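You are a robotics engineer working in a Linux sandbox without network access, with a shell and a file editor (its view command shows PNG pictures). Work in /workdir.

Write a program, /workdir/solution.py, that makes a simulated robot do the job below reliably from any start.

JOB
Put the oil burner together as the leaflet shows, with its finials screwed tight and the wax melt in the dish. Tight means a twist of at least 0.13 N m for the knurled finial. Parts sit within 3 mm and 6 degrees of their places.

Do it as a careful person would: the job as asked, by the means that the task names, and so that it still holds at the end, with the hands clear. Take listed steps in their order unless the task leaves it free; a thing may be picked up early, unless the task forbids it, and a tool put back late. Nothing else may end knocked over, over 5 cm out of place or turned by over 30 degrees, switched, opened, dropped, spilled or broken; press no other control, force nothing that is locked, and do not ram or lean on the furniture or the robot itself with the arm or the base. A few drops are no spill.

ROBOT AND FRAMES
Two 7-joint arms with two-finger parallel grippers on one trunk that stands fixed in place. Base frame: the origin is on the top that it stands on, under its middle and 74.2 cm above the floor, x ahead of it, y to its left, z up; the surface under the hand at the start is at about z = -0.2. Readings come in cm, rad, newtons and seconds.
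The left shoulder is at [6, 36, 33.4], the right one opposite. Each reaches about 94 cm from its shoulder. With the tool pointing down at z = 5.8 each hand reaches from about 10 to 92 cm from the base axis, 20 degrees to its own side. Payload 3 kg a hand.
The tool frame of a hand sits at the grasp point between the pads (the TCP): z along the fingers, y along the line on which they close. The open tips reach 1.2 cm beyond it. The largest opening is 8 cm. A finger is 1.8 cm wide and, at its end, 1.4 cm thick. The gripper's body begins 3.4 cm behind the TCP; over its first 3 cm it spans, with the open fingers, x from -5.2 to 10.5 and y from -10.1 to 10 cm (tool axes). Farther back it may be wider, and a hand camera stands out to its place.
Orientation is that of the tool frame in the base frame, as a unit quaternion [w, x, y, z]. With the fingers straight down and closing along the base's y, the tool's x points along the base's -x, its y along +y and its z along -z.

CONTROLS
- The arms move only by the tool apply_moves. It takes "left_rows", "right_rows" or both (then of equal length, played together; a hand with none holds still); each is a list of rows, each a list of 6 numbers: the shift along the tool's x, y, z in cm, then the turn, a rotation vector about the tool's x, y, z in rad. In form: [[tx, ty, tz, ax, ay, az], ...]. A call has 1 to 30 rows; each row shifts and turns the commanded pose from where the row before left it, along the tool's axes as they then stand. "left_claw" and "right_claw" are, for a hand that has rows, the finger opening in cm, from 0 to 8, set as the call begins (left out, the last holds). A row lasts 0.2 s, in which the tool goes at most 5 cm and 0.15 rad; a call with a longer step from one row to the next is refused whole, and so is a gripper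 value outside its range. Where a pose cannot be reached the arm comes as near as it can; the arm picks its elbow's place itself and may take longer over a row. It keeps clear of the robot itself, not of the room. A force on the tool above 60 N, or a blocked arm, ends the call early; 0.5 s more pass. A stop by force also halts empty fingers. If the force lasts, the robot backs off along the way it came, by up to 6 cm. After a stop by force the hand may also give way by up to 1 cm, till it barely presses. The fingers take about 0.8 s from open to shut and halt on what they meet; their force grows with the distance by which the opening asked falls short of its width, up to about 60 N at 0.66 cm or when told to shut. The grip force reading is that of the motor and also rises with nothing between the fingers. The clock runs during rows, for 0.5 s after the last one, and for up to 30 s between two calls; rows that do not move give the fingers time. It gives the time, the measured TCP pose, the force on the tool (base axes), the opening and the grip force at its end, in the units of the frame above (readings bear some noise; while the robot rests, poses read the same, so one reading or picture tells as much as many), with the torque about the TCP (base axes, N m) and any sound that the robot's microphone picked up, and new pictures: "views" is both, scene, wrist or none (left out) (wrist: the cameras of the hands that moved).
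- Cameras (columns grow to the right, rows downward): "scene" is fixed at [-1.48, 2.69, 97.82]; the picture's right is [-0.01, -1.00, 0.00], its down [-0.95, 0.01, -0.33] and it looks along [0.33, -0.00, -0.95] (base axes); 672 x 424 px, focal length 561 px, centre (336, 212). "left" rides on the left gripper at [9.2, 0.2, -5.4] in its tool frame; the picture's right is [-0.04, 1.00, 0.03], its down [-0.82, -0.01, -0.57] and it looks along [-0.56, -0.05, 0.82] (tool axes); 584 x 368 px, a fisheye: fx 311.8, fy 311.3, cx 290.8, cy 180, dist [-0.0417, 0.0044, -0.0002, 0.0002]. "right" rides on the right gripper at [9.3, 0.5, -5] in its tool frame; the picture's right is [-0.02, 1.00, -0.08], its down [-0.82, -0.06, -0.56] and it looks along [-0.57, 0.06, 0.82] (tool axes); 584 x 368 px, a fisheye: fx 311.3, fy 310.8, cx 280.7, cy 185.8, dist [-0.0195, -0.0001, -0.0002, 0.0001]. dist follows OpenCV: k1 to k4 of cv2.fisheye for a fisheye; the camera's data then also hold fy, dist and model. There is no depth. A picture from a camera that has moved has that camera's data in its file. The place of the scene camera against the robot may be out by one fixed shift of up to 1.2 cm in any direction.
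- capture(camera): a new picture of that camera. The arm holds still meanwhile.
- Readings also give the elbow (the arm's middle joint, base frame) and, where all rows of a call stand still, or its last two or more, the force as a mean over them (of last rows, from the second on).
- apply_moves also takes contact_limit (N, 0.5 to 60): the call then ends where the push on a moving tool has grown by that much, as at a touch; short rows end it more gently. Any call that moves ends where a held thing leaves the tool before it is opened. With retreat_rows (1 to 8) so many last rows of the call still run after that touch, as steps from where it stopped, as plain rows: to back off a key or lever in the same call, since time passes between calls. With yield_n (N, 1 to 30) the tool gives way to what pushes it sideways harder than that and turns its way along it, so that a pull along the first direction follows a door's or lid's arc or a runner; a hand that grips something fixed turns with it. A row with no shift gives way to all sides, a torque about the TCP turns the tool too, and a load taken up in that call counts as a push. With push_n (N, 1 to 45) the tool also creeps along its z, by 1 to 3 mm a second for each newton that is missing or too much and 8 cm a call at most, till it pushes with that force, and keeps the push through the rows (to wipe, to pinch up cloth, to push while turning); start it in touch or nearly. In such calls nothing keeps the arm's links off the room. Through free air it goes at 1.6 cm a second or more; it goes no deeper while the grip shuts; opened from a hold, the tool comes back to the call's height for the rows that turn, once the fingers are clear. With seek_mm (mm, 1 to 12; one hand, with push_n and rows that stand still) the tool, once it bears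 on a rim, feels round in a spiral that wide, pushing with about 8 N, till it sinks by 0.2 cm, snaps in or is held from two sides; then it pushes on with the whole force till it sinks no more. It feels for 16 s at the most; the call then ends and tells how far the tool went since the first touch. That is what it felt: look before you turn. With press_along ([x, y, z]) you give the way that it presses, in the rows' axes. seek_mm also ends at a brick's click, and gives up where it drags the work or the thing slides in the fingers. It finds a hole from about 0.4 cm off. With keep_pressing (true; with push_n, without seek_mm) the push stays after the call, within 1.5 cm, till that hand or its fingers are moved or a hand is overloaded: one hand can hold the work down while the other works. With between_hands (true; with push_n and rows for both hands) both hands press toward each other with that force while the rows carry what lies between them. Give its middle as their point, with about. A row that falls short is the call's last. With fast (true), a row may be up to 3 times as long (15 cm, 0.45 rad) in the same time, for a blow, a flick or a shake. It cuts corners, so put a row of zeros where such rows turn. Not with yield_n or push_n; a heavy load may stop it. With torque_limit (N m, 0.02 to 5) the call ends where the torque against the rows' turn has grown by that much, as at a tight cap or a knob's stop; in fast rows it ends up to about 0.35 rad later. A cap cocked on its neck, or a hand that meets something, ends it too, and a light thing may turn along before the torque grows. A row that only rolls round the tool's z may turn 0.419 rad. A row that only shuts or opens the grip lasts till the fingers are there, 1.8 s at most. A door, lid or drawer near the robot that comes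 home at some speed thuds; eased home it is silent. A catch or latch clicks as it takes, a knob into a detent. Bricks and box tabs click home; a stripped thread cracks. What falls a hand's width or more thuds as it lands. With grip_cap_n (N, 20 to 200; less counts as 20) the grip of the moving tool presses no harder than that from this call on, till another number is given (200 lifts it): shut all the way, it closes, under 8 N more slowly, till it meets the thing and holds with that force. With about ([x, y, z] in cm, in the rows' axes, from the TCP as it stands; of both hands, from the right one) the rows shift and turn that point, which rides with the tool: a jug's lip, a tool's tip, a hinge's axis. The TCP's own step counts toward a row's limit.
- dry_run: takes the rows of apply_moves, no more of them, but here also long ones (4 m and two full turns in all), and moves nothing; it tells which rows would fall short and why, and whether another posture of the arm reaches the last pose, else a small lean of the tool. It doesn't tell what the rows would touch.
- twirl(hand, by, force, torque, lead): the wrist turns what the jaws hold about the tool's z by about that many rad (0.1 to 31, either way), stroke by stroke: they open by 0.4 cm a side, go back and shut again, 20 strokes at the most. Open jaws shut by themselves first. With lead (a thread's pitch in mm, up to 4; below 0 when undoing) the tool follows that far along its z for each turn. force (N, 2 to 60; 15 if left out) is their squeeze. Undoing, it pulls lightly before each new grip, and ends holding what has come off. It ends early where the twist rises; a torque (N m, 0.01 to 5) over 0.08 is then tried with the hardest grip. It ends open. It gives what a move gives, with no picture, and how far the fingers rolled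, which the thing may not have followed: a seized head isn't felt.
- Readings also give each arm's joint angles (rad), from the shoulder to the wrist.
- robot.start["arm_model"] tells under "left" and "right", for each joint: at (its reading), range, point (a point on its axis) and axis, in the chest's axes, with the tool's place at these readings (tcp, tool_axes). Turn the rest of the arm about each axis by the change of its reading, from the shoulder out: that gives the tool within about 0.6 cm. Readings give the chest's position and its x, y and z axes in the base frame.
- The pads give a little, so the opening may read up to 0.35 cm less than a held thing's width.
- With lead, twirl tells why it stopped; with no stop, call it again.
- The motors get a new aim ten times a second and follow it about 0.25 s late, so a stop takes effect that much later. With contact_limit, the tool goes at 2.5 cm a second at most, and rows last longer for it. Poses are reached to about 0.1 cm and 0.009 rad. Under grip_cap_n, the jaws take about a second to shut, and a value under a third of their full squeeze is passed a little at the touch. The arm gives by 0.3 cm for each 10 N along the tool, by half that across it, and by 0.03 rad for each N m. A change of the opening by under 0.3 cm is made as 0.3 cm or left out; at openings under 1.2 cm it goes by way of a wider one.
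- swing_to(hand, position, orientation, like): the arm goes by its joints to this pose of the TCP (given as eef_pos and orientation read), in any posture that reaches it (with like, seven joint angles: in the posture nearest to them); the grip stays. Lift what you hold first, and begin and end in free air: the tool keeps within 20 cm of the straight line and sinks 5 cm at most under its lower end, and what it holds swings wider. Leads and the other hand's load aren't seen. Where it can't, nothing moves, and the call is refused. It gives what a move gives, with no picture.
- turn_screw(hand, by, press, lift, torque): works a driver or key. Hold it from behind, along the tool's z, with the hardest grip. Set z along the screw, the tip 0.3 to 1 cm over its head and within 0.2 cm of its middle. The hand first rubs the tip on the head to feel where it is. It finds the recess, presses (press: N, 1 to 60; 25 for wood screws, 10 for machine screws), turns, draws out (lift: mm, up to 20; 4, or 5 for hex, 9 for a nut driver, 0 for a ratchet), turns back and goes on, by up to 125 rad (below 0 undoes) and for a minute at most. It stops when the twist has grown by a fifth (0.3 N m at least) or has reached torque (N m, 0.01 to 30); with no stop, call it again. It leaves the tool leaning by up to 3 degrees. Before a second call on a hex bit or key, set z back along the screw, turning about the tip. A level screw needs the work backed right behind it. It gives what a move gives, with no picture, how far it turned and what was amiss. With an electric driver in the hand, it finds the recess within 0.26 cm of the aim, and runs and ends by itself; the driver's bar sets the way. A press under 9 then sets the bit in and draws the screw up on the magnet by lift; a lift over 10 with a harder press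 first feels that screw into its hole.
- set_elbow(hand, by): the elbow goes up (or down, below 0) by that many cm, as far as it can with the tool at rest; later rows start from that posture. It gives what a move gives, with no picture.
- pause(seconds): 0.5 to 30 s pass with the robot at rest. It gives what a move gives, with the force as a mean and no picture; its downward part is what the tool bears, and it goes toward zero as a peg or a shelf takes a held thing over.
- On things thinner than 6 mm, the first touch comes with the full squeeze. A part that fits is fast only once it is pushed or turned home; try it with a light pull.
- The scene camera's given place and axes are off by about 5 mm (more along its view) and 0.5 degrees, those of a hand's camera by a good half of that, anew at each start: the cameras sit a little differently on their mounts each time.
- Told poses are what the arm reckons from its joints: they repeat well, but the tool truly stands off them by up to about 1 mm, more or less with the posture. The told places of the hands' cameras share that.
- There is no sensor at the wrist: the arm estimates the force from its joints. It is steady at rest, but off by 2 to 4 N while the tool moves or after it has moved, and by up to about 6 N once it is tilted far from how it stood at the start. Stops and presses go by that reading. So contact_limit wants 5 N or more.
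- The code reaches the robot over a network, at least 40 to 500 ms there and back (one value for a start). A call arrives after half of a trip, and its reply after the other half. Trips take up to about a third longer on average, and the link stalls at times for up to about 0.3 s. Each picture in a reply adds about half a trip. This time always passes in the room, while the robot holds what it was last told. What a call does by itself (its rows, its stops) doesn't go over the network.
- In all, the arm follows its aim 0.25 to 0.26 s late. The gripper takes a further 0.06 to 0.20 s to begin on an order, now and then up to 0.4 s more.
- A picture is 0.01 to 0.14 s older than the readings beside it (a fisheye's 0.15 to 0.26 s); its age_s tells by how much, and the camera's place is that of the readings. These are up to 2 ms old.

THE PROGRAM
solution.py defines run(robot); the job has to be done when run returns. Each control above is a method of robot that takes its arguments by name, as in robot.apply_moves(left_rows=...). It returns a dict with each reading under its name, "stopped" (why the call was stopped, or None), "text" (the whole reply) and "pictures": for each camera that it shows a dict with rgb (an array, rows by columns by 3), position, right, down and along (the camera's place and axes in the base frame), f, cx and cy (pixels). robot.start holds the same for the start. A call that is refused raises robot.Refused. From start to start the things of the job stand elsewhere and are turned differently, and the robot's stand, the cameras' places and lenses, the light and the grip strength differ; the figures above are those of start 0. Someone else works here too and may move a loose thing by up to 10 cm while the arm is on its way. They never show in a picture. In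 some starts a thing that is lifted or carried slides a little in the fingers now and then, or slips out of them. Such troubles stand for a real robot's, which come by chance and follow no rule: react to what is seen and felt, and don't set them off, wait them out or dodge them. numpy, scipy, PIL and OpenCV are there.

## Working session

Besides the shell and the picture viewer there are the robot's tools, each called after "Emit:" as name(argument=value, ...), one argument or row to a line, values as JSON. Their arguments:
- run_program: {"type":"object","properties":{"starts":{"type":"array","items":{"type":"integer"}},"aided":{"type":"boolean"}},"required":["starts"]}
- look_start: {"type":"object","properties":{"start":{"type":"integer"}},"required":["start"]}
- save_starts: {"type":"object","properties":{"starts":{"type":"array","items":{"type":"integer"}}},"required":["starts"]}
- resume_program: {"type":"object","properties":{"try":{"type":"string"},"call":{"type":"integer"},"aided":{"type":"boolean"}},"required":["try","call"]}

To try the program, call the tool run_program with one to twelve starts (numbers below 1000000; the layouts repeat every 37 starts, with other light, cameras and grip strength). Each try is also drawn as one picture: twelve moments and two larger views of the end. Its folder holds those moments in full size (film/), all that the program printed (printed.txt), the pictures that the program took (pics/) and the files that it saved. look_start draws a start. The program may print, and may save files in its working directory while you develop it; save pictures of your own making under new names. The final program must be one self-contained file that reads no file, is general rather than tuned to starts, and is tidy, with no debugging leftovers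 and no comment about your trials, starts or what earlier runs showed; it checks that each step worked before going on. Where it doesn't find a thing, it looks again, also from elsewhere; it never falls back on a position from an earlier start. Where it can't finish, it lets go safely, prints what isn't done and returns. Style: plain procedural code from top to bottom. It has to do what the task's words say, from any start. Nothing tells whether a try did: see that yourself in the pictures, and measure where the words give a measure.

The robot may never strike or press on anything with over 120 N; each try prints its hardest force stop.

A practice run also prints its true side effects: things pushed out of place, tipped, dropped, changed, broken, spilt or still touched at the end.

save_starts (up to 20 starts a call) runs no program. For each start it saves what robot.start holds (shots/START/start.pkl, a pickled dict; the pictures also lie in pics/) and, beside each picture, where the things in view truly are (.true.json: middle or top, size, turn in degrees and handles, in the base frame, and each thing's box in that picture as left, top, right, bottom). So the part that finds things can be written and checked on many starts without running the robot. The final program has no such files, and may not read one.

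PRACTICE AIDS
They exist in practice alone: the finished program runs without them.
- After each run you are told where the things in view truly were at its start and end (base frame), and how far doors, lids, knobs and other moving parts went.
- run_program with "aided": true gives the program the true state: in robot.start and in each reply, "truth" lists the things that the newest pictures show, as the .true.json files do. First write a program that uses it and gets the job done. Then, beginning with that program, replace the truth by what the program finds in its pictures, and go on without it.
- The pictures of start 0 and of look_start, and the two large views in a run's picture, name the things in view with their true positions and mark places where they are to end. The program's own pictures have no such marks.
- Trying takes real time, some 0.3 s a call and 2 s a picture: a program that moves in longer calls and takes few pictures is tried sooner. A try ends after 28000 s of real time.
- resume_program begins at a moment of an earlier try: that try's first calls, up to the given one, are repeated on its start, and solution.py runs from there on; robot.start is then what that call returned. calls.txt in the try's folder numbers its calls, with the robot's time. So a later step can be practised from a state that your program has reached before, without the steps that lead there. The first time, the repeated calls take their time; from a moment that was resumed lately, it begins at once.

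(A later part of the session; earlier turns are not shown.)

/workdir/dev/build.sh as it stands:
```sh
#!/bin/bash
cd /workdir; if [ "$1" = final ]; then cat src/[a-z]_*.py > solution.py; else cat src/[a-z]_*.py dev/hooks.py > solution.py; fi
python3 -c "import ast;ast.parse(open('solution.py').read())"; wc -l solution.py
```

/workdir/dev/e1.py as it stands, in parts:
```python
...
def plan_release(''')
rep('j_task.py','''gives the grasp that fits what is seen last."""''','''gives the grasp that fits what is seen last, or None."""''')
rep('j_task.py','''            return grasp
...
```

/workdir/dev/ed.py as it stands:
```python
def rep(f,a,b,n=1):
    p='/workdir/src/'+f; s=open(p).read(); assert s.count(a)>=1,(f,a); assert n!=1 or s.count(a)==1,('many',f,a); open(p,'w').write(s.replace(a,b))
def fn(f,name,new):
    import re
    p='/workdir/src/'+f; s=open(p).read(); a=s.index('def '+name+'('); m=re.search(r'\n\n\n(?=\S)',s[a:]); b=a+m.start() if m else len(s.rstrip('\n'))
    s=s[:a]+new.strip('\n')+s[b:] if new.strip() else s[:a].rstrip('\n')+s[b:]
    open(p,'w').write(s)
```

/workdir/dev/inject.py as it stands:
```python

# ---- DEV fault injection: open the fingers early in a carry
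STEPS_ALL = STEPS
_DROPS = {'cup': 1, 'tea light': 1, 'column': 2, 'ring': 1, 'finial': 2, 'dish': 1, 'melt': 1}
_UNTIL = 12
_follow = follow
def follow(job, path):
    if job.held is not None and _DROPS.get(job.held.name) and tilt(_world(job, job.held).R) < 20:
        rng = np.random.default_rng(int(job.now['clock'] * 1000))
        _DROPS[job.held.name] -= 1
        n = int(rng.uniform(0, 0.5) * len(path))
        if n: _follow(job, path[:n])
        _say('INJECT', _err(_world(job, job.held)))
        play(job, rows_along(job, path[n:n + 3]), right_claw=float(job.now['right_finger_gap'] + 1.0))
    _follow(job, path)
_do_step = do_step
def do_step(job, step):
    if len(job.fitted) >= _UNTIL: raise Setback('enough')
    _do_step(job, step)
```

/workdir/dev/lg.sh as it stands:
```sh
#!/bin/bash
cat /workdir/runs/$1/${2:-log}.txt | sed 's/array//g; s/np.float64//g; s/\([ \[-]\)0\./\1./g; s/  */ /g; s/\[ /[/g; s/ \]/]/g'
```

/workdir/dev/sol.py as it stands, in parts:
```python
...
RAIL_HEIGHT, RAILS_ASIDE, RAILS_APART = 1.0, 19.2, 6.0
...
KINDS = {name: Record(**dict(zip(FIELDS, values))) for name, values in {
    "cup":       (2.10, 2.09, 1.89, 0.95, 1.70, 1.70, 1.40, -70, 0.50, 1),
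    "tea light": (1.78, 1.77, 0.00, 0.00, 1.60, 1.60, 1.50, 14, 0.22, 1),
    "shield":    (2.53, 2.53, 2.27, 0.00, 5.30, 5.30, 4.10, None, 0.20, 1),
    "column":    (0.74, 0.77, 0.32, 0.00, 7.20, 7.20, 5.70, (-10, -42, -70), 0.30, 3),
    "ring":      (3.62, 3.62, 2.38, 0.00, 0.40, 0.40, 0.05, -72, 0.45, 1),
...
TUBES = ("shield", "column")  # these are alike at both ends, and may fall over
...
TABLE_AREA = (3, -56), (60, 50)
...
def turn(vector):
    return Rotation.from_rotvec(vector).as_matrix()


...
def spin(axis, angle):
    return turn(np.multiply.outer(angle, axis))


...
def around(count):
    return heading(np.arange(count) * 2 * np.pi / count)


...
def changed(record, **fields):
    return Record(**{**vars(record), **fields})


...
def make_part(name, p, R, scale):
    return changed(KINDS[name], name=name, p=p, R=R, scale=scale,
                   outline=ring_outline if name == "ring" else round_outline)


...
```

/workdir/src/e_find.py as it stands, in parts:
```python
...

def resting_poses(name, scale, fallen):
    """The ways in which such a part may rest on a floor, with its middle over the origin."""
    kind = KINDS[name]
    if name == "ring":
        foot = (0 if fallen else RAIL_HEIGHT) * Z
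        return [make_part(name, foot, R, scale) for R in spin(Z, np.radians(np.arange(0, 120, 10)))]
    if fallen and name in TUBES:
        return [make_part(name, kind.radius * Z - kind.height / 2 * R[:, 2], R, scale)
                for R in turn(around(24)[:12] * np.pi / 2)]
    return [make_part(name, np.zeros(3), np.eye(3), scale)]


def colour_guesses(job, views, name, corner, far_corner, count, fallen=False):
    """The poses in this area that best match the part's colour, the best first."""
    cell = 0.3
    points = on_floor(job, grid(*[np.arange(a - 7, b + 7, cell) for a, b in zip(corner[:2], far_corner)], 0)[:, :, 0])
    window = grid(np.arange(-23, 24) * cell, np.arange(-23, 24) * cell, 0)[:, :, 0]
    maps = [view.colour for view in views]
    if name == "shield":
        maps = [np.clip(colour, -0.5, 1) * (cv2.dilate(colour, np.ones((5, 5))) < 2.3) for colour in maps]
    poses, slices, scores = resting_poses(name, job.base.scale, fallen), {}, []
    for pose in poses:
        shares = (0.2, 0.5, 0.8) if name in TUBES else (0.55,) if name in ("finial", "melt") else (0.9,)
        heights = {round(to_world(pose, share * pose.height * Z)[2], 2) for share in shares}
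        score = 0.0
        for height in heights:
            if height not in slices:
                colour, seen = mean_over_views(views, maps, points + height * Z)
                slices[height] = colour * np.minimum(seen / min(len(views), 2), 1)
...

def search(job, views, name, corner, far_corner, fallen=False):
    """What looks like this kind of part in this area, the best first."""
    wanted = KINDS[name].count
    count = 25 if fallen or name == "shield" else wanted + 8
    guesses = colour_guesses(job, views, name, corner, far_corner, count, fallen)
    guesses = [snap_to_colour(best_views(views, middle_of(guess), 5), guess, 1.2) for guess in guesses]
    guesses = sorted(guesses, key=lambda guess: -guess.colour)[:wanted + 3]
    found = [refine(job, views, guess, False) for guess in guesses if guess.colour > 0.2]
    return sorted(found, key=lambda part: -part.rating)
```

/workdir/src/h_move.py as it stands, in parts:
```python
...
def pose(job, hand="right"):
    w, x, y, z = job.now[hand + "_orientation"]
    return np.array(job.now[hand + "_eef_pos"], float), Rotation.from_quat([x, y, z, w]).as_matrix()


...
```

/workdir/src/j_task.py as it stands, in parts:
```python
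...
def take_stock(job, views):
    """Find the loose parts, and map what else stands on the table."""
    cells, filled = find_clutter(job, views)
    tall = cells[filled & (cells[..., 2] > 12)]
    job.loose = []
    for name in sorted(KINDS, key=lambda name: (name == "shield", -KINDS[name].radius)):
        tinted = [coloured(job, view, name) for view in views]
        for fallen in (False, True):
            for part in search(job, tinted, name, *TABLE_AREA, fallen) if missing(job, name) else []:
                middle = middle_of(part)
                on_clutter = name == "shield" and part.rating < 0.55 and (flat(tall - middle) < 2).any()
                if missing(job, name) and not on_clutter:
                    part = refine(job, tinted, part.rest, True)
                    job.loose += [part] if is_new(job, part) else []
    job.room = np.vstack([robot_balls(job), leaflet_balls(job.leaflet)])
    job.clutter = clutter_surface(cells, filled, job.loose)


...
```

```bash
cd /workdir/dev && python3 - <<'E'
from ed import *
fn('e_find.py','resting_poses','''
def resting_poses(name, scale, manner):
    """The poses of such a part when it is upright, fallen or piled on another, with its middle over the origin."""
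    kind = KINDS[name]
    if manner == "piled":
        return [changed(pose, p=pose.p + up * Z) for pose in resting_poses(name, scale, "fallen") for up in (1, 1.8)]
    if name == "ring":
        foot = (0 if manner == "fallen" else RAIL_HEIGHT) * Z
        return [make_part(name, foot, R, scale) for R in spin(Z, np.radians(np.arange(0, 120, 10)))]
    if manner == "fallen" and name in TUBES:
        return [make_part(name, kind.radius * Z - kind.height / 2 * R[:, 2], R, scale)
                for R in turn(around(24)[:12] * np.pi / 2)]
    return [make_part(name, np.zeros(3), np.eye(3), scale)]
''')
rep('e_find.py','count, fallen=False):','count, manner):')
rep('e_find.py','resting_poses(name, job.base.scale, fallen)','resting_poses(name, job.base.scale, manner)')
rep('e_find.py','far_corner, fallen=False):','far_corner, manner):')
rep('e_find.py','count = 25 if fallen or name == "shield" else wanted + 8','count = wanted + 8 if manner == "upright" and name != "shield" else 25')
rep('e_find.py','far_corner, count, fallen)','far_corner, count, manner)')
rep('j_task.py','''        for fallen in (False, True):
            for part in search(job, tinted, name, *TABLE_AREA, fallen) if''','''        for manner in ("upright", "fallen") + ("piled",) * (name != "shield"):
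            for part in search(job, tinted, name, *TABLE_AREA, manner) if''')
rep('j_task.py','''    for fallen in (False, True):
        for found in search(job, [view], part.name, middle - 12, middle + 12, fallen):''','''    for manner in ("upright", "fallen"):
        for found in search(job, [view], part.name, middle - 12, middle + 12, manner):''')
E
grep -n fallen ../src/*.py | cut -c1-150; cat ../src/g_arm.py ../src/h_move.py
```

```text
../src/e_find.py:48:    """The poses of such a part when it is upright, fallen or piled on another, with its middle over the origin."""
../src/e_find.py:51:        return [changed(pose, p=pose.p + up * Z) for pose in resting_poses(name, scale, "fallen") for up in (1, 1.8)]
../src/e_find.py:53:        foot = (0 if manner == "fallen" else RAIL_HEIGHT) * Z
../src/e_find.py:55:    if manner == "fallen" and name in TUBES:
../src/e_find.py:141:    """The part's pose by its edges: as guessed if that fits, else leaning or fallen."""
../src/j_task.py:71:        for manner in ("upright", "fallen") + ("piled",) * (name != "shield"):
../src/j_task.py:119:    for manner in ("upright", "fallen"):


# ---------------------------------------------------------------- the arm's joints

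def load_arm(start, hand):
    model, chest = start["arm_model"][hand], np.array(start["chest position"])
    return Record(at=np.array(model["at"]), range=np.array(model["range"]), axis=unit(np.array(model["axis"])),
                  point=np.array(model["point"]) + chest, tcp=np.array(model["tcp"]) + chest,
                  R=turn(turn_of(np.transpose(model["tool_axes"]))))


def forward(arm, joints):
    """For rows of joint angles: the tool's places and axes, and the joints' places and axes."""
    joints = np.atleast_2d(joints)
    R, shift = np.tile(np.eye(3), (len(joints), 1, 1)), np.zeros(3)
    points, axes = [], []
    for point, axis, angles in zip(arm.point, arm.axis, (joints - arm.at).T):
        points.append(R @ point + shift)
        axes.append(R @ axis)
        R = R @ spin(axis, angles)
        shift = points[-1] - R @ point
    return R @ arm.tcp + shift, R @ arm.R, np.stack(points, 1), np.stack(axes, 1)


def angle_about(axis, u, v):
    return np.arctan2(np.cross(u, v) @ axis, (u * v).sum(-1) - (u @ axis) * (v @ axis))


def two_turns(first, second, u, v, branch):
    """The angles about two crossing axes that take u to v, and where such angles exist."""
    cosine, normal = first @ second, np.cross(first, second)
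    a = (v @ first - cosine * (u @ second)) / (1 - cosine ** 2)
    b = (u @ second - cosine * (v @ first)) / (1 - cosine ** 2)
    rest = ((u * u).sum(-1) - a * a - b * b - 2 * a * b * cosine) / (normal @ normal)
    between = np.outer(a, first) + np.outer(b, second) + np.outer(branch * np.sqrt(np.abs(rest)), normal)
    return angle_about(first, between, v), angle_about(second, u, between), rest >= 0


def strain(joints):
    """How awkward a posture is: the elbow swung aside or folded tight, the wrist twisted or bent back."""
    _, q2, q3, q4, q5, q6, _ = np.transpose(joints)
    return (12 * (np.sin(q2) * np.sin(q3)) ** 2 + 0.2 * q3 ** 2 + 8 * np.maximum(q4 - 2.95, 0)
            + 0.3 * q5 ** 2 + 3 * np.maximum(0.2 - q6, 0))


def posture(arm, p, R):
    """Joint angles for this tool pose with the elbow up, the wrist in front and room in every joint, or None."""
    axis, (shoulder, elbow, wrist) = arm.axis, arm.point[[0, 3, 5]]
    d7, branch1, branch5 = grid(np.linspace(*arm.range[6], 120) - arm.at[6], [1, -1], [1, -1]).reshape(-1, 3).T
    R7 = R @ arm.R.T
    R6 = R7 @ spin(axis[6], -d7)
    reach = p + R7 @ (arm.point[6] - arm.tcp) + R6 @ (wrist - arm.point[6]) - shoulder
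    upper, lower = np.linalg.norm(shoulder - elbow), np.linalg.norm(wrist - elbow)
    cosine = (upper ** 2 + lower ** 2 - (reach ** 2).sum(1)) / (2 * upper * lower)
    d4 = angle_about(axis[3], wrist - elbow, shoulder - elbow) % (2 * np.pi) - np.arccos(np.clip(cosine, -1, 1))
    R4 = spin(axis[3], d4)
    d5, d6, wrist_ok = two_turns(axis[4], axis[5], -np.einsum("nji,nj->ni", R6, reach),
                                 (shoulder - elbow) @ R4 + elbow - wrist, branch5)
    R3 = R6 @ (R4 @ spin(axis[4], d5) @ spin(axis[5], d6)).transpose(0, 2, 1)
    d1, d2, shoulder_ok = two_turns(axis[0], axis[1], axis[2][None], R3 @ axis[2], branch1)
    d3 = angle_about(axis[2], axis[3], (spin(axis[0], d1) @ spin(axis[1], d2)).transpose(0, 2, 1) @ R3 @ axis[3])
    middle = arm.range.mean(1)
    joints = (np.stack([d1, d2, d3, d4, d5, d6, d7], 1) + arm.at - middle + np.pi) % (2 * np.pi) - np.pi + middle
    room = np.minimum(joints - arm.range[:, 0], arm.range[:, 1] - joints) - [0.2, 0.1, 1.1, 0.025, 1.4, 0.1, 0.25]
    joints = joints[(np.abs(cosine) < 1) & wrist_ok & shoulder_ok & (room > 0).all(1)
                    & (reach[:, 0] > 3) & (strain(joints) < 4)]
    return joints[strain(joints).argmin()] if len(joints) else None


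# ---------------------------------------------------------------- moving

def pose(job, hand="right"):
    w, x, y, z = job.now[hand + "_orientation"]
    return np.array(job.now[hand + "_eef_pos"], float), Rotation.from_quat([x, y, z, w]).as_matrix()


def noted(job, reply):
    job.now = {**job.now, **reply}
    job.aim = pose(job)
    return reply


def play(job, rows, **options):
    """Run the rows; gives why they were stopped, or None."""
    for first in range(0, len(rows), 30):
        batch = np.array(rows[first:first + 30], float)
        p, R = job.aim
        for row in batch:
            p, R = p + R @ row[:3], R @ turn(row[3:])
        stopped = noted(job, job.robot.apply_moves(right_rows=batch.tolist(), **options))["stopped"]
        if not stopped and miss(job, p, R) < 0.25:
            # Rows count from the commanded pose, round which the measured one scatters from move to move.
            (now_p, now_R), share = pose(job), 0.3 * batch.any()
            job.aim = p + share * (now_p - p), R @ turn(share * turn_of(R.T @ now_R))
        if job.held is not None and ("left the tool" in str(stopped) or not holds(job, job.held)):
            name, job.held = job.held.name, None
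            raise Setback(f"the {name} slipped out of the fingers")
        if stopped:
            return stopped
    return None


def falls_short(job, rows):
    return "fall short" in job.robot.dry_run(right_rows=np.array(rows[:30]).tolist())["text"]


def swing(job, hand, p, R, joints):
    x, y, z, w = Rotation.from_matrix(R).as_quat().tolist()
    noted(job, job.robot.swing_to(hand=hand, position=p.tolist(), orientation=[w, x, y, z], like=joints))


def holds(job, part):
    return -0.6 < job.now["right_finger_gap"] - 2 * part.radius * part.scale < 0.6


def set_gap(job, gap, force=GRIP_FORCE):
    play(job, [np.zeros(6)], right_claw=float(min(gap, 8)), grip_cap_n=force)


def rows_through(poses, stride=4.5):
    """Rows along straight lines from each of these poses to the next."""
    rows = []
    for (p, R), (end_p, end_R) in zip(poses, poses[1:]):
        vector = turn_of(R.T @ end_R)
        count = int(max(np.linalg.norm(end_p - p) / stride, np.linalg.norm(vector) / 0.14)) + 1
        rows += [np.r_[(end_p - p) @ R @ turn(vector * i / count), vector] / count for i in range(count)]
    return rows


def slide(job, p, R, stride=2.0, **options):
    """Move the tool along a straight line; gives why it was stopped, or None."""
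    return play(job, rows_through([job.aim, (p, R)], stride), **options)


def miss(job, p, R):
    """How far the tool is from this pose, a turn counted as it shows 5 cm from the grasp point."""
    now_p, now_R = pose(job)
    return max(np.linalg.norm(now_p - p), 5 * np.linalg.norm(turn_of(now_R.T @ R)))


def settle(job, p, R, stride=2.0, within=0.25, **options):
    """Go to a pose close by, as exactly as the joints allow."""
    for _ in range(3):
        stopped = slide(job, p, R, stride, **options)
        if miss(job, p, R) < 0.1:
            return
        stride = min(stride, 0.15)
    if miss(job, p, R) > within:
        raise Setback("the hand met something on its way" if stopped else "the arm did not reach its pose")


def sweep(arm, joints, end_joints):
    """Joint angles and tool poses, a row apart, on the straight way through joint space."""
    path = np.linspace(joints, end_joints, 200)
    places, axes = forward(arm, path)[:2]
    turns = np.linalg.norm(turn_of(axes[:-1].transpose(0, 2, 1) @ axes[1:]), axis=1)
    effort = np.cumsum(np.maximum(np.linalg.norm(np.diff(places, axis=0), axis=1) / 4, turns / 0.12))
    marks = np.linspace(0, effort[-1], int(effort[-1]) + 2)[1:-1]
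    return [(path[i], places[i], axes[i]) for i in np.searchsorted(effort, marks) + 1]


def path_through(job, stops):
    """The way through these poses, or None if one of them is out of reach. Steep legs of it are straight."""
    arm, joints, path = job.arms["right"], job.now["right_joint angles"], []
    here_p, here_R = pose(job)
    unrolled = posture(arm, here_p, here_R @ spin(Z, -joints[6]))
    if unrolled is not None:
        joints = np.r_[unrolled[:6], unrolled[6] + joints[6]]
    for p, R in stops:
        end_joints = posture(arm, p, R)
        if end_joints is None:
            return None
        if flat(p - here_p) < abs(p[2] - here_p[2]) and np.linalg.norm(R - here_R) < 0.2:
            path += list(zip(np.linspace(joints, end_joints, 6), np.linspace(here_p, p, 6), [R] * 6))[1:-1]
        else:
            path += sweep(arm, joints, end_joints)
        path.append((end_joints, p, R))
        joints, here_p, here_R = path[-1]
    return path


def rows_along(job, path):
    return rows_through([job.aim] + [(p, R) for _, p, R in path])


def follow(job, path):
    if play(job, rows_along(job, path)):
        raise Setback("the arm was stopped on its way")


def raised(job, p, R, height, backward=1.0):
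    """The pose drawn back up to this height, then out from the shoulder or rolled till the arm reaches it at ease."""
    arm = job.arms["right"]
    back = unit(Z - backward * R[:, 2])
    p = p + back * max(height - p[2], 0) / back[2]
    for roll, out in grid((0, 0.7, -0.7), range(0, 25, 3)).reshape(-1, 2):
        eased = p + out * unit((p - arm.point[0]) * [1, 1, 0]), R @ spin(Z, roll)
        joints = posture(arm, *eased)
        if joints is not None and joints[3] < 2.97:
            return eased
    return p, R


def clear_path(job, p, R):
    """The lowest way to this pose that keeps clear of everything known."""
    here, gap = pose(job), job.now["right_finger_gap"]
    near = obstacles(job, (here[0] + p) / 2, flat(here[0] - p) / 2 + 35)
    ends = min(clearance(job, near, *here, gap, job.held), clearance(job, near, p, R, gap, job.held),
               arm_clearance(job, near, job.now["right_joint angles"]))
    best, most = None, min(0.5, ends - 0.5)
    for backward, height in grid((1, 0), (0, 16, 21, 27, 35, 42)).reshape(-1, 2):
        stops = [raised(job, *end, height, backward) for end in (here, (p, R)) if end[0][2] < height - 1]
        path = path_through(job, stops + [(p, R)])
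        if path is None:
            continue
        room = min([clearance(job, near, *step[1:], gap, job.held) for step in path]
                   + [arm_clearance(job, near, [step[0] for step in path])])
        if room > most and falls_short(job, rows_along(job, path)):
            room = min(room - 2, 0.6)
        if room > most + (0 if best is None else 0.3):
            best, most = path, room
        if best is not None and most > min(2.5, ends - 0.3):
            break
    if best is None:
        raise Setback("there is no clear way for the arm")
    return best


def travel(job, p, R):
    path = clear_path(job, p, R)
    follow(job, path)
    elbows = forward(job.arms["right"], [path[-1][0], job.now["right_joint angles"]])[2][:, 3, 2]
    if elbows[0] > elbows[1] + 1.5:
        noted(job, job.robot.set_elbow(hand="right", by=float(elbows[0] - elbows[1])))
    if miss(job, p, R) > 0.8:
        swing(job, "right", p, R, path[-1][0].tolist())
    if miss(job, p, R) > 0.8:
        raise Setback("the arm did not reach its pose")


def look(job):
    """A picture from the hand camera, taken at rest."""
    play(job, [np.zeros(6)], views="wrist")
    view = make_view(job.now["pictures"]["right"], *pose(job), job.now["right_finger_gap"])
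    return masked(aimed(view, job.mount))
```

```bash
cd /workdir && sed -i "s/right_claw=float(job.now\['right_finger_gap'\] + 1.0)/right_claw=float(min(job.now['right_finger_gap'] + 1.0, 8))/" dev/inject.py && sed -i "s/^_DROPS = .*/_DROPS = {'cup': 0, 'tea light': 1, 'column': 2, 'ring': 1, 'finial': 1, 'dish': 0, 'melt': 1}/" dev/inject.py && dev/build.sh && cat dev/inject.py >> solution.py && tail -12 solution.py | cut -c1-140
```

```text
1775 solution.py
    if job.held is not None and _DROPS.get(job.held.name) and tilt(_world(job, job.held).R) < 20:
        rng = np.random.default_rng(int(job.now['clock'] * 1000))
        _DROPS[job.held.name] -= 1
        n = int(rng.uniform(0, 0.5) * len(path))
        if n: _follow(job, path[:n])
        _say('INJECT', _err(_world(job, job.held)))
        play(job, rows_along(job, path[n:n + 3]), right_claw=float(min(job.now['right_finger_gap'] + 1.0, 8)))
    _follow(job, path)
_do_step = do_step
def do_step(job, step):
    if len(job.fitted) >= _UNTIL: raise Setback('enough')
    _do_step(job, step)
```

Emit:
run_program(
  starts=[157,158,159,160,161,162],
  aided=true,
)

```text
start 157: the program ran to its end; ended at 1683 s after 1006 calls; force stops 0; side effects: none; picture: runs/033_start157/film.png
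truly, at the start (base frame, cm): candle cup middle [14.8, -19.3, 0.6], turned 106.0 degrees; pink tea light middle [22.3, -16.0, 1.4], turned -15.0 degrees; glass wind shield middle [49.3, -34.0, 2.4], turned -179.0 degrees; brass dish ring middle [40.2, 15.2, 1.8], turned -87.0 degrees; wooden column middle [28.6, 10.7, 4.3], turned 24.0 degrees; wooden column middle [30.5, 13.9, 4.3], turned -1.0 degrees; wooden column middle [27.5, 23.9, 4.3], turned -65.0 degrees; ceramic dish middle [31.4, -24.1, 1.6], turned -80.0 degrees; lavender wax melt middle [44.2, -18.0, 1.5], turned 24.0 degrees; knurled finial middle [41.8, -1.1, 1.7], turned -65.0 degrees; knurled finial middle [24.3, -40.3, 0.8], turned 107.0 degrees; knurled finial middle [38.6, -34.0, 1.7], turned -76.0 degrees; oil burner leaflet middle [62.9, -2.0, 13.0], turned -95.0 degrees; blue t-shirt middle [48.8, 42.1, 2.5], its own corners (two of the hem, then the upper outer ends) [[42.7, 44.3, -0.1], [44.9, 35.4, -0.1], [47.8, 32.5, -0.2], [45.0, 50.6, -0.2]], the middle of its top edge [58.6, 39.3, -0.1], 20% lying open; spray bottle middle [94.0, 28.5, 24.2], turned -133.0 degrees; green work board middle [34.3, -4.0, 0.8], turned -94.0 degrees
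truly, at the end (base frame, cm): candle cup middle [30.9, -3.7, 3.1], turned 68.0 degrees; glass wind shield middle [30.9, -3.7, 4.9], turned -68.0 degrees; brass dish ring middle [30.5, -2.8, 9.8], turned 26.0 degrees; wooden column middle [35.5, -4.0, 5.9], turned -57.0 degrees; wooden column middle [28.3, -7.5, 5.9], turned -76.0 degrees; wooden column middle [28.9, 0.5, 5.9], turned 164.0 degrees; ceramic dish middle [31.0, -3.7, 10.3], turned -44.0 degrees; lavender wax melt middle [30.9, -3.7, 11.3], turned 11.0 degrees; knurled finial middle [28.9, 0.5, 11.1], turned -62.0 degrees; knurled finial middle [28.3, -7.6, 11.1], turned 25.0 degrees; knurled finial middle [35.5, -4.1, 11.1], turned -36.0 degrees; marble burner base middle [30.9, -3.7, 5.8], turned -94.0 degrees; green work board middle [34.3, -3.9, 0.8], turned -94.0 degrees; oil burner leaflet middle [62.9, -2.0, 13.0], turned -95.0 degrees; wash powder box middle [24.8, 46.0, 8.2], turned -97.0 degrees
truly, parts that move: clothes peg jaw turns from 0 (shut) to 21 (open) degrees: -0 at the start, -0 to -0 on the way, -0 at the end
tea light: the tea light slipped out of the fingers
shield: there is no room to put the shield down
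column: the column slipped out of the fingers
ring: the ring does not go home
ring: the ring is no longer where it was
finial: the finial slipped out of the fingers
melt: the melt slipped out of the fingers
fitted 12 clock 1682.9 cpu 152

start 158: the program ran to its end; ended at 1653 s after 892 calls; force stops 0; side effects: none; picture: runs/033_start158/film.png
truly, at the start (base frame, cm): candle cup middle [14.9, 6.6, 0.7], turned -163.0 degrees; pink tea light middle [19.5, -18.0, 1.1], turned 157.0 degrees; glass wind shield middle [31.4, -8.7, 2.9], turned 64.0 degrees; brass dish ring middle [33.2, 23.3, 1.4], turned -87.0 degrees; wooden column middle [21.3, 16.8, 3.9], turned 137.0 degrees; wooden column middle [19.3, 23.3, 3.9], turned 164.0 degrees; wooden column middle [19.5, 27.9, 3.9], turned -112.0 degrees; ceramic dish middle [40.8, -28.0, 0.9], turned -176.0 degrees; lavender wax melt middle [24.1, -35.3, 0.2], turned 169.0 degrees; knurled finial middle [38.8, -2.9, 1.3], turned 103.0 degrees; knurled finial middle [41.3, -21.6, 1.3], turned -43.0 degrees; knurled finial middle [39.2, -6.3, 1.3], turned -4.0 degrees; oil burner leaflet middle [55.3, 4.4, 12.6], turned -92.0 degrees; blue t-shirt middle [39.9, 50.6, 2.1], its own corners (two of the hem, then the upper outer ends) [[33.6, 52.3, -0.5], [36.5, 43.6, -0.5], [39.6, 41.0, -0.6], [35.4, 58.8, -0.6]], the middle of its top edge [49.9, 48.6, -0.5], 20% lying open; spray bottle trigger middle [62.3, -29.8, 21.9], turned to -0.0 degrees (shut 0.0, open 20.0); clothes peg jaw middle [84.7, -18.4, 10.9], turned to -0.0 degrees (shut 0.0, open 21.0)
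truly, at the end (base frame, cm): candle cup middle [25.6, 3.4, 2.7], turned -47.0 degrees; glass wind shield middle [25.6, 3.5, 4.5], turned 55.0 degrees; brass dish ring middle [25.1, 2.6, 9.4], turned 150.0 degrees; wooden column middle [30.2, 3.5, 5.5], turned -74.0 degrees; wooden column middle [23.3, 7.5, 5.5], turned 133.0 degrees; wooden column middle [23.3, -0.5, 5.5], turned -31.0 degrees; ceramic dish middle [25.7, 3.5, 9.9], turned -97.0 degrees; lavender wax melt middle [25.6, 3.6, 10.8], turned -127.0 degrees; knurled finial middle [23.2, 7.4, 10.6], turned -146.0 degrees; knurled finial middle [30.2, 3.4, 10.6], turned -15.0 degrees; knurled finial middle [23.3, -0.6, 10.6], turned 101.0 degrees; marble burner base middle [25.6, 3.4, 5.4], turned -90.0 degrees; green work board middle [29.0, 3.5, 0.5], turned -90.0 degrees; oil burner leaflet middle [55.3, 4.4, 12.6], turned -92.0 degrees; blue t-shirt middle [39.9, 50.6, 2.1], its own corners (two of the hem, then the upper outer ends) [[33.6, 52.3, -0.5], [36.5, 43.6, -0.5], [39.6, 41.0, -0.6], [35.4, 58.8, -0.6]], the middle of its top edge [49.9, 48.6, -0.5], 20% lying open
truly, parts that move: spray bottle trigger turns from 0 (shut) to 20 (open) degrees: -0 at the start, -0 to -0 on the way, -0 at the end; clothes peg jaw turns from 0 (shut) to 21 (open) degrees: -0 at the start, -0 to -0 on the way, -0 at the end
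tea light: the tea light slipped out of the fingers
tea light: the arm does not reach the tea light this way
column: the column slipped out of the fingers
ring: the ring slipped out of the fingers
finial: the finial slipped out of the fingers
melt: the melt slipped out of the fingers
fitted 12 clock 1652.8 cpu 136

start 159: the program ran to its end; ended at 1609 s after 925 calls; force stops 1, the hardest at 96 N; side effects: none; picture: runs/033_start159/film.png
truly, at the start (base frame, cm): candle cup middle [27.1, -1.3, 1.6], turned 57.0 degrees; pink tea light middle [17.2, -3.1, 0.7], turned 67.0 degrees; glass wind shield middle [20.6, -16.7, 3.5], turned -118.0 degrees; brass dish ring middle [41.7, 28.0, 1.9], turned -102.0 degrees; wooden column middle [28.7, 22.4, 4.4], turned 41.0 degrees; wooden column middle [31.1, 27.8, 4.4], turned 61.0 degrees; wooden column middle [30.5, 32.1, 4.4], turned -82.0 degrees; ceramic dish middle [32.0, -10.0, 1.8], turned -19.0 degrees; lavender wax melt middle [35.0, -27.0, 0.8], turned 69.0 degrees; knurled finial middle [38.9, -19.4, 1.8], turned 154.0 degrees; knurled finial middle [26.1, -28.1, 1.0], turned -125.0 degrees; knurled finial middle [48.0, -23.3, 1.0], turned 55.0 degrees; oil burner leaflet middle [62.2, 4.8, 13.1], turned -96.0 degrees; blue t-shirt middle [50.8, 54.0, 2.7], its own corners (two of the hem, then the upper outer ends) [[44.7, 56.4, 0.0], [46.7, 47.5, 0.0], [49.4, 44.5, 0.0], [47.2, 62.7, 0.0]], the middle of its top edge [60.5, 50.9, 0.1], 20% lying open; hand soap dispenser middle [33.0, 58.6, 8.8], turned -168.0 degrees; green work board middle [34.6, 8.5, 1.0], turned -96.0 degrees
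truly, at the end (base frame, cm): candle cup middle [31.2, 8.9, 3.2], turned 103.0 degrees; brass dish ring middle [30.6, 8.1, 9.8], turned 144.0 degrees; wooden column middle [29.4, 13.1, 6.0], turned 22.0 degrees; wooden column middle [35.8, 8.4, 6.0], turned -132.0 degrees; wooden column middle [28.5, 5.2, 6.0], turned -16.0 degrees; ceramic dish middle [31.3, 9.0, 10.4], turned 16.0 degrees; lavender wax melt middle [31.2, 8.9, 11.3], turned 122.0 degrees; knurled finial middle [35.8, 8.4, 11.1], turned -145.0 degrees; knurled finial middle [28.5, 5.2, 11.1], turned -65.0 degrees; knurled finial middle [29.4, 13.1, 11.1], turned -174.0 degrees; marble burner base middle [31.3, 8.9, 5.9], turned -96.0 degrees; green work board middle [34.7, 8.6, 1.0], turned -96.0 degrees; hand soap dispenser middle [33.0, 58.6, 8.8], turned -168.0 degrees; oil burner leaflet middle [62.2, 4.8, 13.1], turned -96.0 degrees; blue t-shirt middle [50.8, 54.0, 2.7], its own corners (two of the hem, then the upper outer ends) [[44.7, 56.4, 0.0], [46.7, 47.5, 0.0], [49.4, 44.5, 0.0], [47.2, 62.7, 0.0]], the middle of its top edge [60.5, 50.9, 0.1], 20% lying open
tea light: the tea light slipped out of the fingers
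column: the column slipped out of the fingers
column: the hand met something on its way
column: the column is no longer where it was
ring: the ring slipped out of the fingers
ring: the fingers missed the ring
finial: the finial slipped out of the fingers
melt: the melt slipped out of the fingers
fitted 12 clock 1609.1 cpu 180

start 160: the program ran to its end; ended at 2610 s after 1311 calls; force stops 0; side effects: ob finial2 was dropped, not set down; picture: runs/033_start160/film.png
truly, at the start (base frame, cm): candle cup middle [14.6, -14.9, 0.6], turned -28.0 degrees; pink tea light middle [16.7, 9.3, 0.5], turned -106.0 degrees; glass wind shield middle [32.8, -33.1, 2.3], turned -160.0 degrees; brass dish ring middle [38.0, 20.6, 1.7], turned -79.0 degrees; wooden column middle [25.1, 15.6, 4.1], turned 140.0 degrees; wooden column middle [27.6, 20.7, 4.1], turned 9.0 degrees; wooden column middle [25.5, 22.3, 4.1], turned 69.0 degrees; ceramic dish middle [42.6, -11.2, 1.6], turned 16.0 degrees; lavender wax melt middle [24.4, -33.9, 0.6], turned -35.0 degrees; knurled finial middle [51.7, -23.3, 0.8], turned 146.0 degrees; knurled finial middle [41.6, -31.6, 0.8], turned -78.0 degrees; knurled finial middle [40.9, -23.5, 1.6], turned -100.0 degrees; oil burner leaflet middle [58.8, 2.1, 13.0], turned -90.0 degrees; spray bottle middle [90.0, 34.2, 24.2], turned -78.0 degrees; deodorant can middle [53.1, -42.8, 8.0], turned 49.0 degrees; green work board middle [33.2, 1.6, 0.8], turned -90.0 degrees
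truly, at the end (base frame, cm): candle cup middle [30.2, 1.8, 2.9], turned -87.0 degrees; pink tea light middle [30.2, 1.8, 3.9], turned -3.0 degrees; glass wind shield middle [30.2, 1.8, 4.7], turned -162.0 degrees; brass dish ring middle [29.6, 1.0, 9.3], turned 150.0 degrees; wooden column middle [27.9, -2.0, 5.6], turned 161.0 degrees; wooden column middle [34.5, 1.8, 5.6], turned -122.0 degrees; wooden column middle [27.9, 5.6, 5.6], turned 31.0 degrees; ceramic dish middle [42.6, -11.2, 1.6], turned 16.0 degrees; lavender wax melt middle [24.4, -33.9, 0.6], turned -35.0 degrees; knurled finial middle [27.9, 5.6, 10.5], turned -138.0 degrees; knurled finial middle [34.5, 1.8, 10.5], turned -55.0 degrees; knurled finial middle [43.6, -11.6, 2.5], turned -107.0 degrees; oil burner leaflet middle [58.8, 2.1, 13.0], turned -90.0 degrees; green work board middle [33.4, 1.7, 0.8], turned -90.0 degrees; marble burner base middle [30.1, 1.8, 5.5], turned -90.0 degrees; blue t-shirt middle [45.1, 48.5, 2.5], its own corners (two of the hem, then the upper outer ends) [[38.8, 50.3, -0.1], [41.6, 41.6, -0.1], [44.6, 38.8, -0.2], [40.8, 56.7, -0.2]], the middle of its top edge [55.1, 46.3, -0.1], 20% lying open
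truly, parts that move: clothes peg jaw turns from 0 (shut) to 21 (open) degrees: -0 at the start, -0 to -0 on the way, -0 at the end
tea light: the tea light slipped out of the fingers
column: the column slipped out of the fingers
ring: the ring slipped out of the fingers
ring: there is no grasp of the ring
finial: the finial slipped out of the fingers
finial: the finial is no longer where it was
Stopped: the finial could not be fitted. Not done: finial, dish, melt
fitted 9 clock 2610.2 cpu 685

start 161: the program ran to its end; ended at 1592 s after 904 calls; force stops 0; side effects: none; picture: runs/033_start161/film.png
truly, at the start (base frame, cm): candle cup middle [8.0, -4.4, 0.1], turned -86.0 degrees; pink tea light middle [24.9, -16.2, 0.9], turned 175.0 degrees; glass wind shield middle [42.7, -15.2, 2.8], turned -108.0 degrees; brass dish ring middle [42.6, 23.8, 1.3], turned -87.0 degrees; wooden column middle [29.5, 18.5, 3.8], turned -115.0 degrees; wooden column middle [28.8, 25.1, 3.8], turned -30.0 degrees; wooden column middle [31.9, 31.0, 3.8], turned 93.0 degrees; ceramic dish middle [22.9, -33.0, 0.3], turned -177.0 degrees; lavender wax melt middle [43.8, 0.7, 1.0], turned 165.0 degrees; knurled finial middle [39.2, -29.8, 0.3], turned 139.0 degrees; knurled finial middle [39.6, -19.3, 1.2], turned -156.0 degrees; oil burner leaflet middle [61.7, 4.3, 12.5], turned -94.0 degrees; clothes peg jaw middle [89.6, -22.7, 10.8], turned to -0.0 degrees (shut 0.0, open 21.0); blue t-shirt middle [52.1, 49.7, 2.0], its own corners (two of the hem, then the upper outer ends) [[46.1, 52.2, -0.6], [47.9, 43.2, -0.6], [50.6, 40.1, -0.7], [48.7, 58.3, -0.7]], the middle of its top edge [61.8, 46.5, -0.6], 20% lying open; clothes peg middle [89.8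, -23.7, 10.8], turned -168.0 degrees; clothes peg jaw middle [81.7, -33.6, 10.8], turned to -0.0 degrees (shut 0.0, open 21.0)
truly, at the end (base frame, cm): glass wind shield middle [32.2, 4.8, 4.4], turned -85.0 degrees; brass dish ring middle [31.8, 5.8, 9.4], turned 24.0 degrees; wooden column middle [29.3, 1.1, 5.4], turned -100.0 degrees; wooden column middle [30.3, 9.2, 5.4], turned -77.0 degrees; wooden column middle [36.8, 4.3, 5.4], turned -75.0 degrees; ceramic dish middle [32.2, 4.9, 9.9], turned -114.0 degrees; lavender wax melt middle [32.1, 4.8, 10.9], turned -170.0 degrees; knurled finial middle [29.3, 1.1, 10.7], turned -150.0 degrees; knurled finial middle [30.3, 9.1, 10.7], turned 38.0 degrees; knurled finial middle [36.8, 4.3, 10.7], turned 172.0 degrees; marble burner base middle [32.1, 4.8, 5.3], turned -96.0 degrees; green work board middle [35.5, 4.4, 0.4], turned -96.0 degrees; oil burner leaflet middle [61.7, 4.3, 12.5], turned -94.0 degrees; blue t-shirt middle [52.1, 49.7, 2.0], its own corners (two of the hem, then the upper outer ends) [[46.1, 52.2, -0.6], [47.9, 43.2, -0.6], [50.6, 40.1, -0.7], [48.7, 58.3, -0.7]], the middle of its top edge [61.8, 46.5, -0.6], 20% lying open
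truly, parts that move: clothes peg jaw turns from 0 (shut) to 21 (open) degrees: -0 at the start, -0 to -0 on the way, -0 at the end; clothes peg jaw turns from 0 (shut) to 21 (open) degrees: -0 at the start, -0 to -0 on the way, -0 at the end; clothes peg jaw turns from 0 (shut) to 21 (open) degrees: -0 at the start, -0 to -0 on the way, -0 at the end
tea light: the tea light slipped out of the fingers
column: the column slipped out of the fingers
ring: the ring does not go home
ring: the ring is no longer where it was
finial: the finial slipped out of the fingers
finial: the finial is no longer where it was
dish: the dish slipped out of the fingers
melt: the melt slipped out of the fingers
fitted 12 clock 1591.7 cpu 139

start 162: the program ran to its end; ended at 1563 s after 891 calls; force stops 0; side effects: none; picture: runs/033_start162/film.png
truly, at the start (base frame, cm): candle cup middle [16.9, 7.9, 0.9], turned -68.0 degrees; pink tea light middle [20.7, -1.3, 1.7], turned 78.0 degrees; glass wind shield middle [11.5, -23.5, 2.7], turned 67.0 degrees; brass dish ring middle [38.7, 30.0, 2.0], turned 85.0 degrees; wooden column middle [26.4, 25.9, 4.5], turned 81.0 degrees; wooden column middle [26.0, 32.3, 4.5], turned 82.0 degrees; wooden column middle [25.9, 38.5, 4.5], turned -49.0 degrees; ceramic dish middle [29.6, -23.4, 1.0], turned -96.0 degrees; lavender wax melt middle [34.1, 1.3, 1.7], turned 115.0 degrees; knurled finial middle [45.2, -17.9, 1.0], turned -104.0 degrees; knurled finial middle [38.8, -8.8, 1.9], turned -95.0 degrees; knurled finial middle [32.3, -5.7, 1.9], turned -73.0 degrees; oil burner leaflet middle [59.2, 11.9, 13.2], turned -93.0 degrees; blue t-shirt middle [46.8, 57.5, 2.8], its own corners (two of the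 hem, then the upper outer ends) [[40.7, 59.8, 0.1], [43.0, 50.9, 0.1], [45.8, 48.0, 0.1], [43.0, 66.0, 0.1]], the middle of its top edge [56.6, 54.8, 0.2], 20% lying open; spray bottle trigger middle [84.2, 50.6, 33.5], turned to -0.0 degrees (shut 0.0, open 20.0); cleanser dispenser middle [23.9, 58.5, 8.9], turned -107.0 degrees
truly, at the end (base frame, cm): candle cup middle [28.9, 11.8, 3.3], turned -11.0 degrees; pink tea light middle [28.8, 11.7, 4.3], turned -71.0 degrees; glass wind shield middle [28.8, 11.8, 5.1], turned -50.0 degrees; brass dish ring middle [28.4, 12.7, 9.9], turned 26.0 degrees; wooden column middle [33.5, 11.4, 6.0], turned -159.0 degrees; wooden column middle [26.9, 15.9, 6.0], turned 68.0 degrees; wooden column middle [26.3, 8.1, 6.0], turned -57.0 degrees; ceramic dish middle [28.8, 11.9, 10.4], turned -81.0 degrees; lavender wax melt middle [28.8, 11.9, 11.3], turned 93.0 degrees; knurled finial middle [26.3, 8.0, 11.1], turned 122.0 degrees; knurled finial middle [33.4, 11.4, 11.1], turned 76.0 degrees; knurled finial middle [26.9, 15.9, 11.1], turned 67.0 degrees; marble burner base middle [28.9, 11.8, 5.9], turned -94.0 degrees; green work board middle [32.2, 11.6, 1.1], turned -94.0 degrees; oil burner leaflet middle [59.2, 11.9, 13.2], turned -93.0 degrees; blue t-shirt middle [46.8, 57.5, 2.8], its own corners (two of the hem, then the upper outer ends) [[40.7, 59.8, 0.1], [43.0, 50.9, 0.1], [45.8, 48.0, 0.1], [43.0, 66.0, 0.1]], the middle of its top edge [56.6, 54.8, 0.2], 20% lying open
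truly, parts that move: spray bottle trigger turns from 0 (shut) to 20 (open) degrees: -0 at the start, -0 to -0 on the way, -0 at the end; clothes peg jaw turns from 0 (shut) to 21 (open) degrees: -0 at the start, -0 to -0 on the way, -0 at the end
tea light: the tea light slipped out of the fingers
column: the column slipped out of the fingers
ring: the ring slipped out of the fingers
finial: the finial slipped out of the fingers
finial: the finial is no longer where it was
melt: the melt slipped out of the fingers
fitted 12 clock 1562.9 cpu 131
```

```bash
cd /workdir && dev/lg.sh 033_start159 trace | grep -n "STOP" | grep -v -i "contact\|torque\|touch" | cut -c1-420 | head; dev/lg.sh 033_start159 | grep -n -B14 -A14 "met something on its way" | cut -c1-220
```

```text
389:389 837.2 take_hold/set_gap 1[. . . . . .] {'right_claw': .0, 'grip_cap_n': 25} p[40.51 -5.86 2.44] q[.45 .44 .2 2.48 -.35 .24 -2.04] F[.8 -1.4 .4] M[.06 .19 .14] g6.07 [] STOP stopped in row 1 (right hand): the force on the tool passed its limit 
131- dish[31.96 -10.02 1.74] t0 c0.96 e0.82 err[-.04 -.02 -.06] T0 
132- melt[34.97 -26.99 .74] t0 c0.96 e0.86 err[-.03 .01 -.06] T0 
133- finial[26.09 -28.1 .93] t0 c0.95 e0.80 err[-.01 . -.07] T0 
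134- finial[48.02 -23.32 .93] t0 c0.95 e0.74 err[.02 -.02 -.07] T0 
135- finial[38.93 -19.42 1.79] t0 c0.95 e0.66 err[.03 -.02 -.01] T0 
136- column[31.7 17.93 4.38] t0 c0.91 e0.74 err[. .03 -.02] T0 
137- column[31.19 27.82 4.38] t0 c0.70 e0.67 err[-.01 .02 -.02] T0 
138- column[52.42 -6.55 1.99] t90 c0.43 e0.41 err[20.72 -24.45 -2.41] T0
139-496 sight #70 column[31.18 27.86 4.38] t0 c0.35 e0.76 err[-.02 .06 -.02] T0
140-498 sight #71 column[31.15 27.86 4.38] t0 c0.33 e0.75 err[-.05 .06 -.02] T0
141-498 GRASP column[31.16 27.87 4.38] t0 c0.34 e0.75 err[-.04 .07 -.02] T0 direct True room 1.50 tilt .00 cost .03
142-503 stop [31.23 27.96 9.35] [.4, -.1, -.1] ['contact_limit'] []
143-504 stop [31.23 27.97 9.34] [1.2, -.2, .6] ['contact_limit'] []
144-506 stop [31.25 27.94 9.36] [.4, -.9, 1.4] ['contact_limit'] []
145:506 SETBACK take_hold the hand met something on its way
146-512 sight #72 column[31.14 27.85 4.38] t0 c0.26 e0.77 err[.04 .05 -.02] T0
147-516 sight #73 column[31.15 27.83 4.38] t0 c0.53 e0.78 err[.05 .03 -.02] T0
148-516 GRASP column[31.14 27.84 4.38] t0 c0.43 e0.76 err[.04 .04 -.02] T0 direct True room 1.50 tilt .00 cost .05
149-523 held 1.45 column[31.13 27.85 4.36] t0 c0.43 e0.76 err[.03 .05 -.04] T0
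150-533 grip #74 [-.02 .01 .01] [-. .29 .] column[35.78 8.44 16.4] t0 c0.57 e0.84 err[-.02 .04 -.1] T0
151-533 base True [.01 .03 .] .66
152-537 stop [36. 8.48 17.36] [.0, -.1, 1.2] ['contact_limit'] []
153-538 stop [35.99 8.49 17.34] [.1, -.3, 1.7] ['contact_limit'] []
154-538 lower 8.57
155-539 grip #75 [.01 . -.01] [-. .14 .] column[35.88 8.43 14.49] t0 c0.63 e0.84 err[-.02 -.07 -.11] T0
156-548 stop [35.96 8.42 9.34] [.5, -.8, .0] ['push_n', 'seek_mm', 'press_along'] ['the right tool went since the first touch: [-.02, -.08, -8.0]']
157-550 stop [35.94 8.51 8.79] [.1, -.3, .4] ['contact_limit'] []
158-550 lower .03
159-554 base True [.05 .05 .] .56
```

```bash
cd /workdir && dev/lg.sh 033_start159 trace | sed -n 384,394p | cut -c1-330; dev/lg.sh 033_start159 | awk '$1>=740 && $1<=900' | cut -c1-220; grep -n "" runs/033_start159/calls.txt | sed -n 1,3p | cut -c1-200
```

```text
384 826.9 close_in/look 1[. . . . . .] {'views': 'wrist'} p[39.83 -6.01 10.09] q[.1 .23 .58 2.55 -.29 .42 -3.26] F[-.1 . .] M[-.01 .1 -.05] g8.01 []
385 830.0 follow/follow 10[.74 .22 1.45 .01 -. 1.16] {} p[40.64 -5.82 8.58] q[.34 .26 .34 2.52 -.19 .38 -2.19] F[.3 -.6 -.4] M[.23 .05 -.04] g8.01 []
386 830.9 close_in/look 1[. . . . . .] {'views': 'wrist'} p[40.61 -5.79 8.6] q[.34 .26 .34 2.52 -.19 .38 -2.18] F[.3 . -.4] M[.17 .02 -.02] g8.01 []
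387 834.1 take_hold/settle 11[-.07 .02 5. -.01 .01 .01] {'contact_limit': 8} p[40.53 -5.75 3.62] q[.43 .41 .23 2.49 -.33 .27 -2.06] F[-1. -.5 .4] M[.01 -.04 .28] g8.01 []
388 835.9 take_hold/settle 6[-. .02 1.36 -. . .] {'contact_limit': 8} p[40.5 -5.83 2.29] q[.46 .44 .2 2.48 -.35 .24 -2.04] F[-.5 -.2 .5] M[.16 .03 .24] g8.01 []
389 837.2 take_hold/set_gap 1[. . . . . .] {'right_claw': .0, 'grip_cap_n': 25} p[40.51 -5.86 2.44] q[.45 .44 .2 2.48 -.35 .24 -2.04] F[.8 -1.4 .4] M[.06 .19 .14] g6.07 [] STOP stopped in row 1 (right hand): the force on the tool passed its limit 
390 838.5 back_out/draw_back 3[-. . -5. . . .] {} p[40.52 -5.9 7.37] q[.36 .29 .31 2.52 -.26 .35 -2.11] F[.7 . .1] M[.11 .22 -.13] g3.67 []
391 840.3 follow/follow 5[-.73 -.36 -2.88 -. . -.13] {} p[39.86 -5.48 10.32] q[.3 .2 .4 2.55 -.2 .41 -2.27] F[.2 1.1 -.8] M[-.09 .1 -.1] g0.0 []
392 841.9 close_in/set_gap 1[. . . . . .] {'right_claw': 8.0, 'grip_cap_n': 25} p[39.83 -5.45 10.3] q[.31 .2 .39 2.55 -.2 .41 -2.26] F[-.1 .9 -.1] M[.01 .11 -.02] g7.99 []
393 842.7 close_in/look 1[. . . . . .] {'views': 'wrist'} p[39.83 -5.45 10.3] q[.31 .2 .39 2.55 -.2 .41 -2.26] F[-.1 1.1 -.1] M[-.01 .12 -.01] g7.99 []
394 849.3 follow/follow 28[.18 -.52 1.72 -.01 . 3.33] {} p[40.47 -5.75 8.58] q[.87 .24 -.13 2.53 .11 .38 .83] F[.5 .1 -.4] M[. .19 -.01] g7.99 []
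740 INJECT ring[38.47 22.49 16.04] t1 c0.87 e0.77 err[-.73 .79 .04] T1
741 SETBACK play the ring slipped out of the fingers
747 base True [-.03 .01 .] .65
751 base True [.01 -.01 .] .64
755 base True [.01 .01 .] .65
755 SEAT #101 None
779 stock #108 [31.31 8.99 2.24] 1.02 [.09 .15 -.42 . . .] 
795 sight #108 ring[38.25 21.94 1.72] t10 c0.73 e0.62 err[-.55 .84 .22] T10
798 sight #109 ring[38.16 21.88 1.52] t10 c0.78 e0.73 err[-.64 .78 .02] T10
798 GRASP ring[38.18 21.92 1.55] t10 c0.83 e0.74 err[-.62 .82 .05] T10 direct False room 1.50 tilt 9.69 cost 3.59
805 held 7.33 ring[38.23 21.89 1.52] t10 c0.83 e0.74 err[-.67 .79 .02] T10
805 square False [-.34 -. .96]
814 grip #110 [-.03 .02 -.07] [-.04 -1.01 .43] ring[40.26 -5.76 5.68] t11 c0.65 e0.72 err[.56 .84 -.02] T10
820 stop [40.77 -5.83 2.14] [-.7, -.8, .5] ['contact_limit'] []
820 lower -.07
823 ASIDE ring[40.3 -5.74 .91] t11 c0.65 e0.72 err[.6 .86 -.09] T0
827 sight #111 ring[40.26 -5.78 .96] t1 c0.60 e0.78 err[.56 .82 -.04] T0
831 sight #112 ring[40.34 -5.79 1.01] t1 c0.71 e0.83 err[.64 .81 .01] T0
831 GRASP ring[40.31 -5.77 1.16] t0 c0.67 e0.57 err[.61 .83 .16] T0 direct True room 1.50 tilt .00 cost 7.66
837 stop [40.51 -5.86 2.44] [.8, -1.4, .4] ['right_claw', 'grip_cap_n'] []
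837 SETBACK take_hold the fingers missed the ring
843 sight #113 ring[40.37 -5.72 1.16] t0 c0.57 e0.77 err[.77 .78 .16] T0
850 sight #114 ring[40.26 -5.68 .96] t1 c0.81 e0.82 err[.66 .82 -.04] T0
850 GRASP ring[40.31 -5.7 1.05] t0 c0.74 e0.73 err[.71 .8 .05] T0 direct True room 1.50 tilt .00 cost 7.62
857 held 7.30 ring[40.31 -5.71 1.03] t1 c0.74 e0.73 err[.71 .79 .03] T0
857 square False [.2 -. 1.29]
864 grip #115 [.08 .04 .04] [.01 .24 -.14] ring[31.28 9.02 13.] t0 c0.75 e0.63 err[.58 .82 .] T0
864 base True [.02 .03 .] .67
871 stop [31.58 8.96 11.04] [-.8, .1, .6] ['contact_limit'] []
871 lower .12
875 base False [. . .] .41
875 SEAT #116 (True, ([-.03, -. , .06]), 'ring[31.3 9.02 9.84] t0 c0.44 e0.75 err[.6 .92 -.06] T0')
886 sight #117 finial[48.05 -23.26 .93] t0 c0.85 e0.79 err[.05 .04 -.07] T0
889 sight #118 finial[48.09 -23.29 .93] t0 c0.85 e0.77 err[.09 .01 -.07] T0
889 GRASP finial[48.07 -23.28 .93] t0 c0.91 e0.76 err[.07 .02 -.07] T0 direct True room 1.50 tilt .00 cost .13
897 held 1.96 finial[48.07 -23.31 .91] t0 c0.91 e0.76 err[.07 -.01 -.09] T0
1:1 3.3 s apply_moves
2:2 6.5 s swing_to
3:3 7.7 s apply_moves
```

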